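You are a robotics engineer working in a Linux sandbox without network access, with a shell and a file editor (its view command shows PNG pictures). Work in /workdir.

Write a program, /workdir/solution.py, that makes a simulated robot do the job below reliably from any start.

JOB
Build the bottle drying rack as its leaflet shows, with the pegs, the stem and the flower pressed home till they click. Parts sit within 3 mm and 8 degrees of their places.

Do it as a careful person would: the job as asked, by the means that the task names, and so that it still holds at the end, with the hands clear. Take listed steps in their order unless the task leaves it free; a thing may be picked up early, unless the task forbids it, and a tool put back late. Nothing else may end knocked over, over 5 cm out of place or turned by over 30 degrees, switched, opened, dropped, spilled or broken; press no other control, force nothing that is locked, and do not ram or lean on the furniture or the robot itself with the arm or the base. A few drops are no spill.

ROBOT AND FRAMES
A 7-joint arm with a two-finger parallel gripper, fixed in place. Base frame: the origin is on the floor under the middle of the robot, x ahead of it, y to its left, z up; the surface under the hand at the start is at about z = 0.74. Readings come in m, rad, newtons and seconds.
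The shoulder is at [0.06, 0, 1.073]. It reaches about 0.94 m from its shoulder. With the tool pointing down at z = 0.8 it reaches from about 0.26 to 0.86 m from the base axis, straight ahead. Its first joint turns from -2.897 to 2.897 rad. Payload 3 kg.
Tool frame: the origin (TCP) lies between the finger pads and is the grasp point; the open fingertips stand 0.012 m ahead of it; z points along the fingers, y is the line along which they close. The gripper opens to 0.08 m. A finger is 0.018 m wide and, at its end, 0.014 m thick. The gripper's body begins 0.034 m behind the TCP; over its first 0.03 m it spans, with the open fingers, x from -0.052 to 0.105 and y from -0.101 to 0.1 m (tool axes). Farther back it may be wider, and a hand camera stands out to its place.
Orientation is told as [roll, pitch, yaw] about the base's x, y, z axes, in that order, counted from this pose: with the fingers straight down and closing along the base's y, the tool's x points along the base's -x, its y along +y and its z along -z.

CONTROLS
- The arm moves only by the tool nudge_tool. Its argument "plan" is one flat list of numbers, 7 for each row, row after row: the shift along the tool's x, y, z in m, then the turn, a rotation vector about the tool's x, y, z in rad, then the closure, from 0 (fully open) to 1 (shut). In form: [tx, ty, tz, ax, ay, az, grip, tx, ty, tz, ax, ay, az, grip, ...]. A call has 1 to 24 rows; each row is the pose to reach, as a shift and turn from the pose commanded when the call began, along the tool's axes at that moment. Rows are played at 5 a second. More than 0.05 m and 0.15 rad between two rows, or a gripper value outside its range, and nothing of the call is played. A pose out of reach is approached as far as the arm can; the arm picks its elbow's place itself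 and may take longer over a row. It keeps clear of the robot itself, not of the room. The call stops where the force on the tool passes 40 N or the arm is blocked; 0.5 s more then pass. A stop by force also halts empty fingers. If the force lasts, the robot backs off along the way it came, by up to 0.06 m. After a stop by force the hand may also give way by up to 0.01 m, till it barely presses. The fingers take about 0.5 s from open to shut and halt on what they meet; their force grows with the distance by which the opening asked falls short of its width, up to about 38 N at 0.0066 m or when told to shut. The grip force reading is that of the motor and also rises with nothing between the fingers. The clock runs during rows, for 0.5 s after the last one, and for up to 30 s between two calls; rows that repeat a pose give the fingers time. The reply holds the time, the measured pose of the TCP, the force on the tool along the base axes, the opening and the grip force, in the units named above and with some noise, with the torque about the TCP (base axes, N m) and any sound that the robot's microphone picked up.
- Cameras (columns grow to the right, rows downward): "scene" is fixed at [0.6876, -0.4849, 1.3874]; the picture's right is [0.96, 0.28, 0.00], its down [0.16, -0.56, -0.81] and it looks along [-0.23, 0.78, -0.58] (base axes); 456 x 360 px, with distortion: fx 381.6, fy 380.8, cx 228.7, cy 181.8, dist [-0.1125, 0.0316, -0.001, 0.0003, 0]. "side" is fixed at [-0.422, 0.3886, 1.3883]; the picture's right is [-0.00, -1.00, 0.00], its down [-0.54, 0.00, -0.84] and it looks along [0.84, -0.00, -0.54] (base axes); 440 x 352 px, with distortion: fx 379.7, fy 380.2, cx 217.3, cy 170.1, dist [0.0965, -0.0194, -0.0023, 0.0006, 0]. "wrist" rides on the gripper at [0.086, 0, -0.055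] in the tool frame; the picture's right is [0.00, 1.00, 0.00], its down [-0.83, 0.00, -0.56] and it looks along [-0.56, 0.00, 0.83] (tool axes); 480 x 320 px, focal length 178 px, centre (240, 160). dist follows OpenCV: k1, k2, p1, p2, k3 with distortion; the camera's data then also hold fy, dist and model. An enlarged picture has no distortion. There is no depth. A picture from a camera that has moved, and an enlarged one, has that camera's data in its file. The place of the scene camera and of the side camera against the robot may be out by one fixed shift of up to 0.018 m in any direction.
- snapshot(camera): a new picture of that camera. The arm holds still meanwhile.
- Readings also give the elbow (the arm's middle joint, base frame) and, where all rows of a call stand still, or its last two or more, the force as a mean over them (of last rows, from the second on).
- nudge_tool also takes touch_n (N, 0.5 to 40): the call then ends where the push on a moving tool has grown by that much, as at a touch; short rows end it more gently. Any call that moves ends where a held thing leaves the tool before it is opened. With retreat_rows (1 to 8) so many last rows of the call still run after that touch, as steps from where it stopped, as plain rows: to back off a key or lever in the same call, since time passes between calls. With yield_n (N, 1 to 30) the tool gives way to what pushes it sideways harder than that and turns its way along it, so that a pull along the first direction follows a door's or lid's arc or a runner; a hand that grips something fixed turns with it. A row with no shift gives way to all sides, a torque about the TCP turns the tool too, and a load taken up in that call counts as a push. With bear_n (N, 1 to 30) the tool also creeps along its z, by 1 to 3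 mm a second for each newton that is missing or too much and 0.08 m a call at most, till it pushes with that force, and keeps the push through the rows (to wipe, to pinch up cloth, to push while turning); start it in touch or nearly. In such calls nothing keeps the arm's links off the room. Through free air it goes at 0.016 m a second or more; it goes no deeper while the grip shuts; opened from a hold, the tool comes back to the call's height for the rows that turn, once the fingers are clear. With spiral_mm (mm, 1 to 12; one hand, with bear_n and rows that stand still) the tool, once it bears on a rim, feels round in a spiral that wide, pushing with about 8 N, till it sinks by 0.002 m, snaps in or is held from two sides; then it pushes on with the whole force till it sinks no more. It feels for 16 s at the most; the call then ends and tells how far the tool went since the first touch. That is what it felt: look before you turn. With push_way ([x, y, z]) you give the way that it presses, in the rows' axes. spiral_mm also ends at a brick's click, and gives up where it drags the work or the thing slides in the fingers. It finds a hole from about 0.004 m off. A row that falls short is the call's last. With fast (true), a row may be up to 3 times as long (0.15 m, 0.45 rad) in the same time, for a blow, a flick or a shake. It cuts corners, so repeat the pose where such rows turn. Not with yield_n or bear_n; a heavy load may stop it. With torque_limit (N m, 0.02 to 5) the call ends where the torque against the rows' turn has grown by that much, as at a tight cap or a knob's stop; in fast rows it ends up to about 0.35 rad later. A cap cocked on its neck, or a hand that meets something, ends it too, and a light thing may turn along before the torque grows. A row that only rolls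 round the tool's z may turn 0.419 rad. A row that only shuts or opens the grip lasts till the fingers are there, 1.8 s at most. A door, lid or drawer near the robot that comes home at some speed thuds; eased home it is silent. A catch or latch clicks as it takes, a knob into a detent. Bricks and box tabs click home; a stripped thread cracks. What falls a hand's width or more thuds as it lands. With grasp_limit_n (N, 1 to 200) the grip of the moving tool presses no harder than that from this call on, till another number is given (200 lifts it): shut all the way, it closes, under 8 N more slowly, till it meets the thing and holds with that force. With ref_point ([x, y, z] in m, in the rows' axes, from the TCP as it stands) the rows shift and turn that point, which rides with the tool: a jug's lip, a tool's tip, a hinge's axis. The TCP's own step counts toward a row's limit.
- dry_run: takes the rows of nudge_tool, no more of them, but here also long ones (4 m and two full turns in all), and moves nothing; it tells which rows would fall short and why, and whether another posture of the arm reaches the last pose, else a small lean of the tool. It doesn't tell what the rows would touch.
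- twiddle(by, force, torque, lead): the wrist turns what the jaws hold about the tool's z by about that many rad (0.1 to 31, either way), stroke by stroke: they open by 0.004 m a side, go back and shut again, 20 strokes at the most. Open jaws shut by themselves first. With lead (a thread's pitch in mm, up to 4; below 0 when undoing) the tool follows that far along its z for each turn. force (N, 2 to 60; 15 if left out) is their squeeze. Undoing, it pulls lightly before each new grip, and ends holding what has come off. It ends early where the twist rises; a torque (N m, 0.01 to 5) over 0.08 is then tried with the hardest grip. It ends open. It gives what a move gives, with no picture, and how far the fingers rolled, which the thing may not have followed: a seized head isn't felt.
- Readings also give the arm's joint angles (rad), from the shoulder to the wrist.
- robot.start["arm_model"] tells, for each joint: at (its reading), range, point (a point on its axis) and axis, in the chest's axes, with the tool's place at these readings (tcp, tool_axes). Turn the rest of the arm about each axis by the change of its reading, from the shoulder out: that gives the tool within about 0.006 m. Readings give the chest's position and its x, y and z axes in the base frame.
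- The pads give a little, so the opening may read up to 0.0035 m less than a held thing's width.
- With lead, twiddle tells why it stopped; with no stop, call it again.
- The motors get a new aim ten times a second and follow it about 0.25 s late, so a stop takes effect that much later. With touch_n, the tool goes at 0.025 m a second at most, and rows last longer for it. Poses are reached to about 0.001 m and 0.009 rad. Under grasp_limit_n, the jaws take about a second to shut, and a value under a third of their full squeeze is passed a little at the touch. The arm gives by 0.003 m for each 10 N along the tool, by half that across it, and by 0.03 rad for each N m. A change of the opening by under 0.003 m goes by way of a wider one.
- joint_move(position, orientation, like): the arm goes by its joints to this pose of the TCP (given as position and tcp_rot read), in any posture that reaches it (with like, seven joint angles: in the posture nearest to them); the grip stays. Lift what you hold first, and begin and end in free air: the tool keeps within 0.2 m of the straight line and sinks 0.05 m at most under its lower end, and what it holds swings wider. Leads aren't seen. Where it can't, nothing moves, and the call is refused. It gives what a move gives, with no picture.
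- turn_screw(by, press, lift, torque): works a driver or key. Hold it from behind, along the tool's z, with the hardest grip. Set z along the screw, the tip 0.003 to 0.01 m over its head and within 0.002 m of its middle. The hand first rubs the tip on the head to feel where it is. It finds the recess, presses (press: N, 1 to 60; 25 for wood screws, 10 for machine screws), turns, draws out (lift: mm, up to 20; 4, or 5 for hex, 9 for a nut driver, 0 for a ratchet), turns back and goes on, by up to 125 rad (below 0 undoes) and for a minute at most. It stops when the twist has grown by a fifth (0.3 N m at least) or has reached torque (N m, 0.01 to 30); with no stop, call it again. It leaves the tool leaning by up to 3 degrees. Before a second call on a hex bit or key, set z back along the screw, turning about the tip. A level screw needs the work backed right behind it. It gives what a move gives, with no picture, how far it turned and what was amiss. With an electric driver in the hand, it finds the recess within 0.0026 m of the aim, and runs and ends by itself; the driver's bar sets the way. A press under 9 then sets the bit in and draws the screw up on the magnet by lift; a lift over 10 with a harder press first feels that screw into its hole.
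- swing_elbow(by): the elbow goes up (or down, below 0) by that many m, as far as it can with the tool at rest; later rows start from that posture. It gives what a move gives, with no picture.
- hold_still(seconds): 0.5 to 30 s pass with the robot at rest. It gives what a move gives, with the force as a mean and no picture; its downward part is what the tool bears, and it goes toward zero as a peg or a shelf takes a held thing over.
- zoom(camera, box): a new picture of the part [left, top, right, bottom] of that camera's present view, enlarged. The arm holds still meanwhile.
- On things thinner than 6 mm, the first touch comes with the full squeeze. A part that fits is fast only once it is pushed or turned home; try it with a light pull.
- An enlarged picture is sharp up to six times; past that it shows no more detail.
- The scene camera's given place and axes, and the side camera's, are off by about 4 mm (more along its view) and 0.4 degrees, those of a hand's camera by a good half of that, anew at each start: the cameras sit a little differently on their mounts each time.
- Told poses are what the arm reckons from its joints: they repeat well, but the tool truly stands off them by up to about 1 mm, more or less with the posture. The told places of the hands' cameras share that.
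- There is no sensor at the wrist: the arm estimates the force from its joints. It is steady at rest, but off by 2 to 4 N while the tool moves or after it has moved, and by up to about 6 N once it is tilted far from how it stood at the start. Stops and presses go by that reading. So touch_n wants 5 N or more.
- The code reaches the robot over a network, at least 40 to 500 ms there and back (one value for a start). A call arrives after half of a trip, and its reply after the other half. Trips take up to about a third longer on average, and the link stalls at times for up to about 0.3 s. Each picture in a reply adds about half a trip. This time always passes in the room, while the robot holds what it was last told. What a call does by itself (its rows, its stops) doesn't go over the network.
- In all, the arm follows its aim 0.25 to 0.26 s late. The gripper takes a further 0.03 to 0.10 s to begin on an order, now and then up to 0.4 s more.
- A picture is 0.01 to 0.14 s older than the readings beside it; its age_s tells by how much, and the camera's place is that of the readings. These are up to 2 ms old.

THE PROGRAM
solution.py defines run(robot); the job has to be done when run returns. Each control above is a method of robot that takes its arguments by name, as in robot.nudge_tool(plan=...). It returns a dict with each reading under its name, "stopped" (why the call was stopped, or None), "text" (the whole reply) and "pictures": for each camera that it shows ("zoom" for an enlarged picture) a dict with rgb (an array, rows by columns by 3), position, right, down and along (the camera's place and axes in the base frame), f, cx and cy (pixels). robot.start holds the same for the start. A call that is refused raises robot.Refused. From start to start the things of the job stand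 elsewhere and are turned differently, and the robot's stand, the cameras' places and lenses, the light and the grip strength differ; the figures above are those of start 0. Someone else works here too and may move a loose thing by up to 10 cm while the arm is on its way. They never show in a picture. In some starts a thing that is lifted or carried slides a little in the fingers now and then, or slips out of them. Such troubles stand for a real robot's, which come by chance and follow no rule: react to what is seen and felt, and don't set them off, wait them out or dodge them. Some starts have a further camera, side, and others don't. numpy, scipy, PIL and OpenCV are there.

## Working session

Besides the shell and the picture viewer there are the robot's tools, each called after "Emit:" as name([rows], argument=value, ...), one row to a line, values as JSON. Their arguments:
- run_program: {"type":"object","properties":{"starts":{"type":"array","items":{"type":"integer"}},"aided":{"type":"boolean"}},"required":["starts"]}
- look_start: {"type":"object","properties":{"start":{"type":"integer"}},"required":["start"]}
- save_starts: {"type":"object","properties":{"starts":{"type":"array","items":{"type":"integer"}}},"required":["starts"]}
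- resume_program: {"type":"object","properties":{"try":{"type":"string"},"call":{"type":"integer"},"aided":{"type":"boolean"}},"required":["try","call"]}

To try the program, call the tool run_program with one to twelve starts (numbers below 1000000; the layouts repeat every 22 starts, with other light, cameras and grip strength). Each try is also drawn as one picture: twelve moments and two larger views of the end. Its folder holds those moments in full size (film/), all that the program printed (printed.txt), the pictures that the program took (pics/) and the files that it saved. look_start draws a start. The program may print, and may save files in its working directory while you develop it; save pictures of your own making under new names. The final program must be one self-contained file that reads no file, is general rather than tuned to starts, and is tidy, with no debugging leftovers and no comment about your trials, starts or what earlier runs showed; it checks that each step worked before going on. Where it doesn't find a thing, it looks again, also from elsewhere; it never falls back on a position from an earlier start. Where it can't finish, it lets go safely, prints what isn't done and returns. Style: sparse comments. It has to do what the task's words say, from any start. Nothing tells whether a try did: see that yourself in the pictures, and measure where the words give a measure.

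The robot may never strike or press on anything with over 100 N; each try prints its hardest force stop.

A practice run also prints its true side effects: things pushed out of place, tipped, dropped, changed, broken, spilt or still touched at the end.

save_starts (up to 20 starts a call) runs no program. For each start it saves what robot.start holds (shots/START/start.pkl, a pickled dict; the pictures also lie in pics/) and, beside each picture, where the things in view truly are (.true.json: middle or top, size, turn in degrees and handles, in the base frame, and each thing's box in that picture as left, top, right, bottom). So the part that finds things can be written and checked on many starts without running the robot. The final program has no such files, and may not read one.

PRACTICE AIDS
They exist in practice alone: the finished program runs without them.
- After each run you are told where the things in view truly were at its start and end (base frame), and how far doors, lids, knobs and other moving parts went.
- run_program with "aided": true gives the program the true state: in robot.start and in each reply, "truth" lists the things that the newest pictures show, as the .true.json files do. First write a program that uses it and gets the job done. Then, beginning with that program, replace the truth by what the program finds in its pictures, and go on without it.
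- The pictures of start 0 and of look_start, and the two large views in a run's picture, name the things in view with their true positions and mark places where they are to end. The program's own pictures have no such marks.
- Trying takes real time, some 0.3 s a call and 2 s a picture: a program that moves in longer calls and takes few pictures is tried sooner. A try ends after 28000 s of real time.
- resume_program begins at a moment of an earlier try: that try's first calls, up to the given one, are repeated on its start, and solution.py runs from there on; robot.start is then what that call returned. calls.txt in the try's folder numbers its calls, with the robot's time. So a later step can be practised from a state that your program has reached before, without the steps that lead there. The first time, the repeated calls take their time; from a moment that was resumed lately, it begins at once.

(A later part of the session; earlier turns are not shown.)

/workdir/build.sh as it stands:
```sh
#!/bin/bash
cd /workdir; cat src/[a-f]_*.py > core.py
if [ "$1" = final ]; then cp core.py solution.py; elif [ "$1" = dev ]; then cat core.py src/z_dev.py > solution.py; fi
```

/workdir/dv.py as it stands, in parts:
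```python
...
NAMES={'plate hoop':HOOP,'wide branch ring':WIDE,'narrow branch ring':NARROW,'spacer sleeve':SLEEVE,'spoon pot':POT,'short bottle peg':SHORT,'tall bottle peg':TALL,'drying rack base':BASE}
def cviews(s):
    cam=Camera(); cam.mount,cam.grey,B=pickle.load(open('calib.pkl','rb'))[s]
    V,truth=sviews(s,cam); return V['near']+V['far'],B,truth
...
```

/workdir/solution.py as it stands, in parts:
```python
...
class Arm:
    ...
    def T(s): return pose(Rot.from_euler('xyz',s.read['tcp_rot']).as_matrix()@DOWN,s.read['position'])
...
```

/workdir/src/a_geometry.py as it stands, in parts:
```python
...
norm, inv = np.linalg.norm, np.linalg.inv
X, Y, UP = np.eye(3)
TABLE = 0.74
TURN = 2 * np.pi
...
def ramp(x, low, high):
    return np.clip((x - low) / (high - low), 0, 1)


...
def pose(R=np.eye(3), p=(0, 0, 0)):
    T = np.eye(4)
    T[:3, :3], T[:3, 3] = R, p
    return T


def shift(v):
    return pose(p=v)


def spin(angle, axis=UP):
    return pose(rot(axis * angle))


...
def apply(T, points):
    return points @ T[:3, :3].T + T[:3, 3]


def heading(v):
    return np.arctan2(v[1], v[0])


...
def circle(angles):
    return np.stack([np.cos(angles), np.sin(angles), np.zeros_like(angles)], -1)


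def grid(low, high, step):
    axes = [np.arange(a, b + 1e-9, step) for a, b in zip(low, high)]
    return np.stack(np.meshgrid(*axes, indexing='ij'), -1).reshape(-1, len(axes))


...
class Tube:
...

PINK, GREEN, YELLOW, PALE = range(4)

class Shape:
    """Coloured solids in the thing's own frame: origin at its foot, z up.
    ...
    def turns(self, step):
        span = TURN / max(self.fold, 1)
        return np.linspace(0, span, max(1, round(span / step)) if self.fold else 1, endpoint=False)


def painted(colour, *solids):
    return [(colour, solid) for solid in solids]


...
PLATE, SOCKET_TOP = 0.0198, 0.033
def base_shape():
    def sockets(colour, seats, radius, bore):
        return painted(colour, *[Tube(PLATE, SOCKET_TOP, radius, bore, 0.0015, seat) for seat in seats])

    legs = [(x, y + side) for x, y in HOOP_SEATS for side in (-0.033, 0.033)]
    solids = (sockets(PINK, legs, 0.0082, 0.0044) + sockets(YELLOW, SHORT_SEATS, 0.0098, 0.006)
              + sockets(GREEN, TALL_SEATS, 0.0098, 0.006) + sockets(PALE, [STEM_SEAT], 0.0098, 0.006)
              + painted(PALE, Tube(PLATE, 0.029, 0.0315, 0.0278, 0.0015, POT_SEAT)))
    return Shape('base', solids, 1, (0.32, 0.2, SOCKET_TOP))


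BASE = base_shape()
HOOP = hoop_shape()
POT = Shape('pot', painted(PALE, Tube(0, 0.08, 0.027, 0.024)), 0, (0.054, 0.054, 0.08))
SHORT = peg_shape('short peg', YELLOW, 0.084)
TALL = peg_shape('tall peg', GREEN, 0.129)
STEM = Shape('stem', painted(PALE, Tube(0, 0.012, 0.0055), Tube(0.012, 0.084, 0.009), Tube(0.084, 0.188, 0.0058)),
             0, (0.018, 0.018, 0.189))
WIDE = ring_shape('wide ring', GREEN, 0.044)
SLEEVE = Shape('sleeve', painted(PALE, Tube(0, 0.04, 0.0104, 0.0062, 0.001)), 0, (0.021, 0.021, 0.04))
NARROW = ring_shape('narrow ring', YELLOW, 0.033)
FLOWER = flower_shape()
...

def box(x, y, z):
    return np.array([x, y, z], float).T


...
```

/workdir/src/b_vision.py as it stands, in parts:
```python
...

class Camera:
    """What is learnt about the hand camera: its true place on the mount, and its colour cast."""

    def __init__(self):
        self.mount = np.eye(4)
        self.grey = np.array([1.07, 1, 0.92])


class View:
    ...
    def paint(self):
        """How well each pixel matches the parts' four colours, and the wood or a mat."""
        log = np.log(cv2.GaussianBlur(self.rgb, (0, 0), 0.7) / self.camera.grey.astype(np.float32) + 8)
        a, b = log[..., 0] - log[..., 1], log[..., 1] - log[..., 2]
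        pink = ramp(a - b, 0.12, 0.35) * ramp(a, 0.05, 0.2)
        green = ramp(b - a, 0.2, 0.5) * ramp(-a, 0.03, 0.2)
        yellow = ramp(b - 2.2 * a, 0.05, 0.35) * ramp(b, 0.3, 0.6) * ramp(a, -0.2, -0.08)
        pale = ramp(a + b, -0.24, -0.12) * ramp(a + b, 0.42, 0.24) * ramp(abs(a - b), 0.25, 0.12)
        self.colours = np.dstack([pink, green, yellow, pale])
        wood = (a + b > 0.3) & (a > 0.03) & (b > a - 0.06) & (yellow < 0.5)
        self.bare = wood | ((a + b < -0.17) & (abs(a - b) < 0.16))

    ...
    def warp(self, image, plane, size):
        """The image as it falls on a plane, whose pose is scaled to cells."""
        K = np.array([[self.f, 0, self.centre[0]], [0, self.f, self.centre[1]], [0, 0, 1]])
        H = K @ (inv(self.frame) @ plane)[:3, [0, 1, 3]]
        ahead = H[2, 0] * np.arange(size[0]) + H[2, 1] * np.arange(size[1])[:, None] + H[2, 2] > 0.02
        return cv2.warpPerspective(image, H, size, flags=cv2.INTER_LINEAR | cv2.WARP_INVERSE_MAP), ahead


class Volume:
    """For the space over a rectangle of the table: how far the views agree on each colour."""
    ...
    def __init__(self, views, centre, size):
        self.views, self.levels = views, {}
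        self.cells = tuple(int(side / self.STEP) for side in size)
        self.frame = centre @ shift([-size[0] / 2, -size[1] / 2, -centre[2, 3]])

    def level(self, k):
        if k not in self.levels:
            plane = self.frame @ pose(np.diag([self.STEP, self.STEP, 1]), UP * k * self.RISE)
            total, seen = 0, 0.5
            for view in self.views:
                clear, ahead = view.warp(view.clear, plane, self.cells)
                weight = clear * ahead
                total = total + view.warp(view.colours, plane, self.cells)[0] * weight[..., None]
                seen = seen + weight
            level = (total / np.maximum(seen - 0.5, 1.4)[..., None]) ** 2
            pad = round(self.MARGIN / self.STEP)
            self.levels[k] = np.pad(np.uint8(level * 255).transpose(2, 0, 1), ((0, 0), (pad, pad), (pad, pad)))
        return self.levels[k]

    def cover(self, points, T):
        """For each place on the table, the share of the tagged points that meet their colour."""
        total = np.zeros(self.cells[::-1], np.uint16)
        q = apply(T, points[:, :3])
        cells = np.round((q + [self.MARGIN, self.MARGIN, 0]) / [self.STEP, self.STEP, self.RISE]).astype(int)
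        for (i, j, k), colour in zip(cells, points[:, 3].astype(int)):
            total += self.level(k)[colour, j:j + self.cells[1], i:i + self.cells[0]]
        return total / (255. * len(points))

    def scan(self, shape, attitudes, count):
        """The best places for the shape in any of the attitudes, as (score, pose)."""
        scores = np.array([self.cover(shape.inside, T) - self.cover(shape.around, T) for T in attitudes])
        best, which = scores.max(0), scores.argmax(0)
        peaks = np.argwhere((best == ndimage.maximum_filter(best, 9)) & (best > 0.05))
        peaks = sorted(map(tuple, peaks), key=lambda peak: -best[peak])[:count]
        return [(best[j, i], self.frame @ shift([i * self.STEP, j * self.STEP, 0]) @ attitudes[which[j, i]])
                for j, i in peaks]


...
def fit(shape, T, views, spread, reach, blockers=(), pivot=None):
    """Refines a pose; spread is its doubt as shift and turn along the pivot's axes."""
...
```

View /workdir/v/b.png

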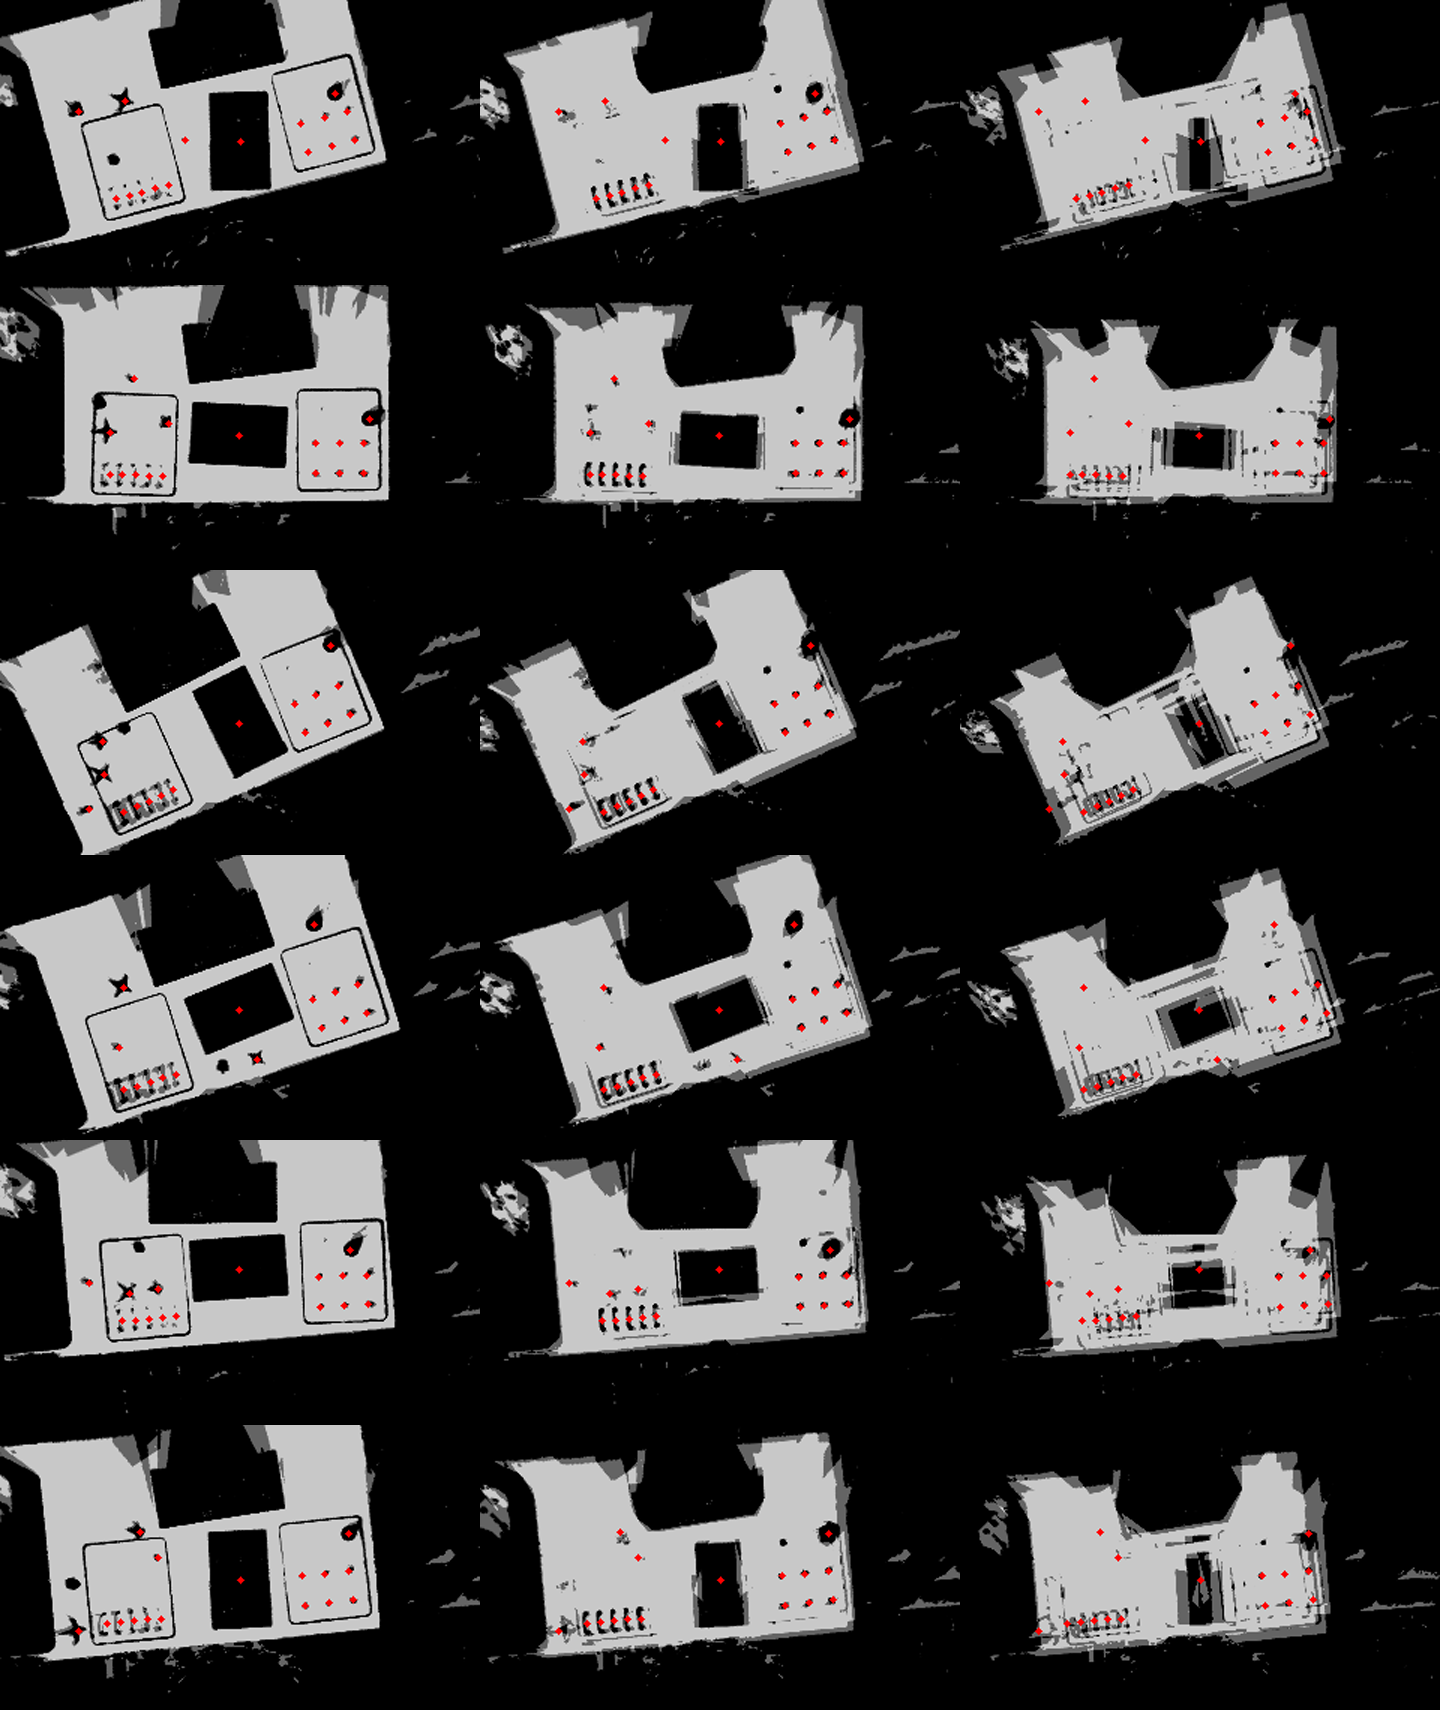

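```bash
cd /workdir && python3 - <<'E'
import json,glob,pickle,numpy as np
for s in range(22):
    d=pickle.load(open(f'shots/{s}/start.pkl','rb')); T={}
    for f in glob.glob(f'shots/{s}/pics/*.true.json'):
        for t in json.load(open(f))['things']: T[(t['name'],tuple(t['centre']))]=t
    az=lambda p:np.degrees(np.arctan2(p[1],p[0]))
    b=[k[1] for k in T if 'base' in k[0]][0]; a=[az(k[1]) for k in T]; r=[np.hypot(*k[1][:2]) for k in T]
    print(s,'start az %.0f r %.2f z %.2f rot %s | base az %.0f r %.2f | parts az %.0f..%.0f r %.2f..%.2f n=%d'%(az(d['position']),np.hypot(*d['position'][:2]),d['position'][2],d['tcp_rot'],az(b),np.hypot(*b[:2]),min(a),max(a),min(r),max(r),len(T)))
E
```

```text
0 start az 35 r 0.48 z 1.05 rot [0.0, 0.0, 0.002] | base az 31 r 0.58 | parts az -3..77 r 0.49..0.87 n=16
1 start az -16 r 0.48 z 0.99 rot [0.002, 0.0, -0.002] | base az -0 r 0.55 | parts az -45..46 r 0.48..0.82 n=16
2 start az -23 r 0.49 z 1.08 rot [0.0, 0.0, 0.0] | base az -69 r 0.54 | parts az -102..-6 r 0.39..0.85 n=16
3 start az 61 r 0.52 z 1.09 rot [0.0, -0.002, 0.004] | base az 44 r 0.56 | parts az -0..88 r 0.48..0.83 n=16
4 start az -18 r 0.49 z 1.04 rot [0.0, 0.0, 0.0] | base az -18 r 0.53 | parts az -57..38 r 0.37..0.86 n=16
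5 start az 19 r 0.41 z 1.09 rot [0.0, 0.002, 0.0] | base az 39 r 0.55 | parts az -3..85 r 0.39..0.86 n=16
6 start az -36 r 0.47 z 1.07 rot [0.002, -0.002, 0.0] | base az 4 r 0.58 | parts az -38..50 r 0.51..0.76 n=16
7 start az 83 r 0.53 z 1.08 rot [0.0, 0.0, 0.0] | base az 39 r 0.63 | parts az 2..80 r 0.55..0.91 n=16
8 start az 7 r 0.56 z 0.99 rot [0.0, 0.0, 0.0] | base az 39 r 0.62 | parts az 0..81 r 0.43..0.82 n=16
9 start az 57 r 0.56 z 0.99 rot [0.0, 0.0, 0.0] | base az 40 r 0.62 | parts az -0..81 r 0.51..0.78 n=16
10 start az -34 r 0.48 z 1.00 rot [0.002, 0.0, 0.0] | base az -6 r 0.53 | parts az -44..50 r 0.48..0.78 n=16
11 start az -31 r 0.43 z 1.09 rot [0.0, -0.003, 0.0] | base az -2 r 0.47 | parts az -50..55 r 0.44..0.75 n=16
12 start az 16 r 0.47 z 1.02 rot [0.0, -0.002, 0.002] | base az -11 r 0.57 | parts az -51..48 r 0.43..0.76 n=16
13 start az 54 r 0.56 z 1.01 rot [0.0, 0.0, 0.0] | base az 32 r 0.49 | parts az -9..85 r 0.36..0.84 n=16
14 start az 32 r 0.51 z 1.08 rot [0.0, 0.0, 0.0] | base az 34 r 0.56 | parts az -3..84 r 0.49..0.82 n=16
15 start az 14 r 0.49 z 1.05 rot [-0.002, 0.002, 0.0] | base az 33 r 0.53 | parts az -6..86 r 0.45..0.81 n=16
16 start az 66 r 0.51 z 1.03 rot [0.0, 0.0, 0.0] | base az 44 r 0.60 | parts az 4..89 r 0.53..0.80 n=16
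17 start az 46 r 0.56 z 1.01 rot [0.0, 0.0, 0.0] | base az 36 r 0.61 | parts az -3..78 r 0.44..0.89 n=16
18 start az -46 r 0.49 z 1.08 rot [0.0, 0.0, 0.0] | base az -14 r 0.60 | parts az -51..28 r 0.48..0.92 n=16
19 start az 3 r 0.50 z 1.01 rot [0.002, -0.002, 0.0] | base az -12 r 0.43 | parts az -56..47 r 0.37..0.78 n=16
20 start az -19 r 0.53 z 1.01 rot [0.0, 0.001, 0.0] | base az -18 r 0.54 | parts az -57..36 r 0.38..0.79 n=16
21 start az 80 r 0.56 z 1.04 rot [0.0, 0.0, 0.0] | base az 45 r 0.50 | parts az -4..92 r 0.36..0.74 n=16
```

```bash
cd /workdir && cp solution.py old/survey_solution.py && python3 - <<'E'
import re
p='src/a_geometry.py'; s=open(p).read()
s=s.replace("PINK, GREEN, YELLOW, PALE = range(4)","PINK, GREEN, YELLOW, PALE, BRIGHT = range(5)")
s=s.replace('''    return Shape('base', solids, 1, (0.32, 0.2, SOCKET_TOP))

''','''    shape = Shape('base', solids, 1, (0.32, 0.2, SOCKET_TOP))
    shape.skin = np.r_[shape.skin, grid((-0.16, -0.1, PLATE), (0.16, 0.1, PLATE), 0.01)]
    return shape


def pot_shape():
    shape = Shape('pot', painted(PALE, Tube(0, 0.08, 0.027, 0.024)), 0, (0.054, 0.054, 0.08))
    out = circle(np.arange(40) * TURN / 40)
    rim, within, without = (np.c_[out * radius + UP * 0.08, np.full(40, BRIGHT)] for radius in (0.0255, 0.017, 0.035))
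    shape.inside = np.r_[shape.inside[:40], rim, rim]
    shape.around = np.r_[shape.around[:40], within, without]
    return shape

''')
s=s.replace("POT = Shape('pot', painted(PALE, Tube(0, 0.08, 0.027, 0.024)), 0, (0.054, 0.054, 0.08))","POT = pot_shape()")
s=s.replace('''def box(x, y, z):''','''class Thing:
    def __init__(self, shape, T):
        self.shape, self.pose = shape, T

    @property
    def skin(self):
        return apply(self.pose, self.shape.skin)

    @property
    def middle(self):
        return apply(self.pose, self.shape.middle)


def box(x, y, z):''')
open(p,'w').write(s)
p='src/b_vision.py'; s=open(p).read()
s=s.replace('''        """How well each pixel matches the parts' four colours, and the wood or a mat."""''','''        """How well each pixel matches the parts' colours, a thin bright rim, and the wood or a mat."""''')
s=s.replace('''        self.colours = np.dstack([pink, green, yellow, pale])
''','''        ridge = cv2.morphologyEx(log[..., 1], cv2.MORPH_TOPHAT, disc(3))
        self.colours = np.dstack([pink, green, yellow, pale, cv2.dilate(pale * ramp(ridge, 0.06, 0.2), disc(1))])
''')
s=s.replace('''class Camera:''','''def disc(radius):
    return cv2.getStructuringElement(cv2.MORPH_ELLIPSE, (2 * radius + 1,) * 2)


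class Camera:''')
s=s.replace('''        self.frame = centre @ shift([-size[0] / 2, -size[1] / 2, -centre[2, 3]])

    def level(self, k):
        if k not in self.levels:
            plane = self.frame @ pose(np.diag([self.STEP, self.STEP, 1]), UP * k * self.RISE)
            total, seen = 0, 0.5
            for view in self.views:
                clear, ahead = view.warp(view.clear, plane, self.cells)
                weight = clear * ahead
                total = total + view.warp(view.colours, plane, self.cells)[0] * weight[..., None]
                seen = seen + weight
            level = (total / np.maximum(seen - 0.5, 1.4)[..., None]) ** 2
''','''        self.frame = centre @ shift([-size[0] / 2, -size[1] / 2, -centre[2, 3]])
        self.allowed = True

    def plane(self, height):
        return self.frame @ pose(np.diag([self.STEP, self.STEP, 1]), UP * height)

    def places(self, mask):
        j, i = np.nonzero(mask)
        return apply(self.plane(0), np.c_[i, j, 0 * i])

    def table(self):
        """The cells where the table was seen bare, with the gaps that small things leave filled in."""
        bare = sum(view.warp(cv2.erode(view.bare * view.clear, disc(1)), self.plane(TABLE), self.cells)
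                   for view in self.views)
        bare = cv2.morphologyEx(np.uint8(bare > 0.8), cv2.MORPH_OPEN, disc(1))
        patches = ndimage.label(cv2.morphologyEx(bare, cv2.MORPH_CLOSE, disc(3)))[0]
        largest = patches == 1 + np.bincount(patches.ravel(), minlength=2)[1:].argmax()
        return cv2.morphologyEx(np.uint8(largest), cv2.MORPH_CLOSE, disc(14))

    def level(self, k):
        if k not in self.levels:
            plane = self.plane(k * self.RISE)
            total = sum(view.warp(view.colours * view.clear[..., None], plane, self.cells) for view in self.views)
            seen = sum(view.warp(view.clear, plane, self.cells) for view in self.views)
            level = (total / np.maximum(seen, 1.4)[..., None]) ** 2
''')
s=s.replace('''        return cv2.warpPerspective(image, H, size, flags=cv2.INTER_LINEAR | cv2.WARP_INVERSE_MAP), ahead
''','''        flat = cv2.warpPerspective(image, H, size, flags=cv2.INTER_LINEAR | cv2.WARP_INVERSE_MAP)
        flat[~ahead] = 0
        return flat
''')
s=s.replace("best, which = scores.max(0), scores.argmax(0)","best, which = scores.max(0) * self.allowed, scores.argmax(0)")
open(p,'w').write(s)
E
./build.sh; cat > t_scan.py <<'E'
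from dv import *
import time,sys
ims=[]
for s in map(int,sys.argv[1:]):
    vs,B,truth=cviews(s)
    az=heading(B[:,3]); t0=time.time()
    vol=Volume(vs,spin(az)@shift([.56,0,0]),(.85,1.5))
    tab=vol.table(); vol.allowed=cv2.dilate(tab,disc(4)); items=[]
    print(s)
    for sh,n in((HOOP,5),(POT,1),(SHORT,3),(TALL,3),(STEM,1),(WIDE,1),(SLEEVE,1),(NARROW,1),(FLOWER,1)):
        c=vol.scan(sh,[shift(UP*(TABLE+.003))@spin(a) for a in sh.turns(.2)],n+3)
        tr=np.array([t['centre'][:2] for t in truth if NAMES[t['name']] is sh]).reshape(-1,2)
        txt=''
        for i,(sc,T) in enumerate(c):
            if sh in(HOOP,SHORT,TALL) and i<n-1: continue
            T2,q=fit(sh,T,vs,np.array([.004,.004,.003,.06,.06,.2]),.005)
            e=norm(tr-apply(T2,sh.middle)[:2],axis=1).min()*1e3 if len(tr) else -1
            txt+=('| ' if i==n else '')+'%.2f/%.2f(%s) '%(sc,q,'%.0f'%e if e<20 else 'x')
            if i<n: items.append((sh,T2))
        print('   ',sh.name,txt)
    print('t %.1f'%(time.time()-t0))
E
(python3 t_scan.py 1 2 4 > /tmp/s1.txt 2>&1 & python3 t_scan.py 0 7 10 > /tmp/s2.txt 2>&1; wait); cat /tmp/s1.txt /tmp/s2.txt
```

```text
1
    hoop 0.75/0.69(3) | 0.44/0.38(x) 0.41/0.33(x) 0.41/0.31(x) 
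    pot 0.73/0.68(2) | 0.17/0.28(x) 0.17/0.23(x) 0.16/0.25(x) 
    short peg 0.58/0.70(1) | 0.38/0.35(x) 0.09/0.19(x) 0.08/0.17(x) 
    tall peg 0.86/0.79(2) | 0.31/0.33(x) 0.14/0.12(x) 0.12/0.07(x) 
    stem 0.86/0.66(-1) | 0.50/0.36(-1) 0.47/0.32(-1) 0.46/0.29(-1) 
    wide ring 0.87/0.64(2) | 0.42/0.09(x) 0.42/0.08(x) 0.39/0.08(x) 
    sleeve 0.80/0.69(2) | 0.63/0.33(x) 0.55/0.22(x) 0.52/0.32(x) 
    narrow ring 0.77/0.44(2) | 0.26/0.10(x) 0.23/0.09(x) 0.14/0.07(x) 
    flower 0.61/0.64(-1) | 0.36/0.11(-1) 0.30/0.15(-1) 0.26/0.18(-1) 
t 15.8
2
    hoop 0.69/0.55(3) | 0.43/0.29(x) 0.41/0.25(x) 0.41/0.24(x) 
    pot 0.73/0.72(2) | 0.15/0.32(x) 0.15/0.29(x) 0.14/0.27(x) 
    short peg 0.62/0.69(2) | 0.40/0.35(x) 0.20/0.19(x) 0.12/0.30(x) 
    tall peg 0.82/0.72(2) | 0.31/0.34(x) 0.21/0.19(x) 0.15/0.11(x) 
    stem 0.84/0.68(-1) | 0.56/0.21(-1) 0.44/0.23(-1) 0.43/0.15(-1) 
    wide ring 0.90/0.72(2) | 0.37/0.10(x) 0.36/0.10(x) 0.35/0.10(x) 
    sleeve 0.75/0.70(2) | 0.56/0.22(x) 0.55/0.31(x) 0.52/0.34(x) 
    narrow ring 0.81/0.52(2) | 0.22/0.11(x) 0.21/0.09(x) 0.15/0.10(x) 
    flower 0.55/0.69(-1) | 0.35/0.12(-1) 0.34/0.16(-1) 0.29/0.19(-1) 
t 14.4
4
    hoop 0.70/0.61(3) | 0.42/0.24(x) 0.41/0.24(x) 0.41/0.19(x) 
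    pot 0.72/0.71(2) | 0.21/0.10(x) 0.17/0.25(x) 0.17/0.27(x) 
    short peg 0.68/0.71(2) | 0.45/0.50(x) 0.28/0.24(x) 0.19/0.12(x) 
    tall peg 0.85/0.79(2) | 0.31/0.30(x) 0.08/0.06(x) 0.08/0.06(x) 
    stem 0.84/0.65(-1) | 0.53/0.14(-1) 0.48/0.34(-1) 0.48/0.09(-1) 
    wide ring 0.81/0.53(2) | 0.41/0.10(x) 0.40/0.08(x) 0.38/0.09(x) 
    sleeve 0.76/0.72(2) | 0.58/0.30(x) 0.55/0.21(x) 0.54/0.21(x) 
    narrow ring 0.91/0.76(2) | 0.23/0.10(x) 0.20/0.10(x) 0.18/0.08(x) 
    flower 0.55/0.27(-1) | 0.36/0.20(-1) 0.36/0.14(-1) 0.33/0.11(-1) 
t 14.8
0
    hoop 0.72/0.71(1) | 0.40/0.30(x) 0.40/0.37(x) 0.40/0.25(x) 
    pot 0.62/0.60(1) | 0.20/0.31(x) 0.16/0.23(x) 0.16/0.33(x) 
    short peg 0.64/0.73(1) | 0.30/0.32(x) 0.14/0.11(x) 0.13/0.19(x) 
    tall peg 0.86/0.78(0) | 0.24/0.30(x) 0.11/0.07(x) 0.08/0.06(x) 
    stem 0.80/0.65(-1) | 0.51/0.11(-1) 0.48/0.26(-1) 0.44/0.07(-1) 
    wide ring 0.81/0.50(1) | 0.37/0.11(x) 0.32/0.09(x) 0.32/0.08(x) 
    sleeve 0.72/0.75(1) | 0.62/0.12(x) 0.54/0.15(x) 0.52/0.22(x) 
    narrow ring 0.81/0.61(2) | 0.22/0.09(x) 0.18/0.10(x) 0.17/0.10(x) 
    flower 0.53/0.68(-1) | 0.31/0.12(-1) 0.24/0.14(-1) 0.22/0.10(-1) 
t 16.8
7
    hoop 0.59/0.69(1) | 0.41/0.34(x) 0.40/0.37(x) 0.38/0.28(x) 
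    pot 0.62/0.74(1) | 0.15/0.16(x) 0.15/0.28(x) 0.14/0.19(x) 
    short peg 0.69/0.74(1) | 0.40/0.32(x) 0.13/0.19(x) 0.07/0.20(x) 
    tall peg 0.85/0.80(1) | 0.22/0.30(x) 0.12/0.08(x) 0.08/0.06(x) 
    stem 0.80/0.63(-1) | 0.53/0.33(-1) 0.49/0.26(-1) 0.47/0.22(-1) 
    wide ring 0.84/0.57(2) | 0.40/0.10(x) 0.38/0.10(x) 0.38/0.09(x) 
    sleeve 0.75/0.67(2) | 0.55/0.34(x) 0.52/0.29(x) 0.51/0.28(x) 
    narrow ring 0.76/0.47(2) | 0.22/0.10(x) 0.20/0.10(x) 0.19/0.10(x) 
    flower 0.59/0.64(-1) | 0.32/0.14(-1) 0.28/0.11(-1) 0.28/0.14(-1) 
t 16.2
10
    hoop 0.69/0.77(1) | 0.45/0.31(x) 0.43/0.36(x) 0.43/0.33(x) 
    pot 0.73/0.69(2) | 0.19/0.26(x) 0.16/0.22(x) 0.15/0.26(x) 
    short peg 0.65/0.69(3) | 0.37/0.34(x) 0.25/0.17(x) 0.17/0.27(x) 
    tall peg 0.84/0.74(2) | 0.27/0.27(x) 0.13/0.15(x) 0.12/0.05(x) 
    stem 0.87/0.67(-1) | 0.58/0.17(-1) 0.49/0.38(-1) 0.49/0.40(-1) 
    wide ring 0.85/0.70(2) | 0.43/0.11(x) 0.37/0.09(x) 0.33/0.09(x) 
    sleeve 0.78/0.68(1) | 0.60/0.34(x) 0.57/0.21(x) 0.54/0.22(x) 
    narrow ring 0.84/0.67(2) | 0.26/0.12(x) 0.21/0.10(x) 0.15/0.09(x) 
    flower 0.64/0.69(-1) | 0.31/0.19(-1) 0.31/0.12(-1) 0.29/0.14(-1) 
t 13.4
```

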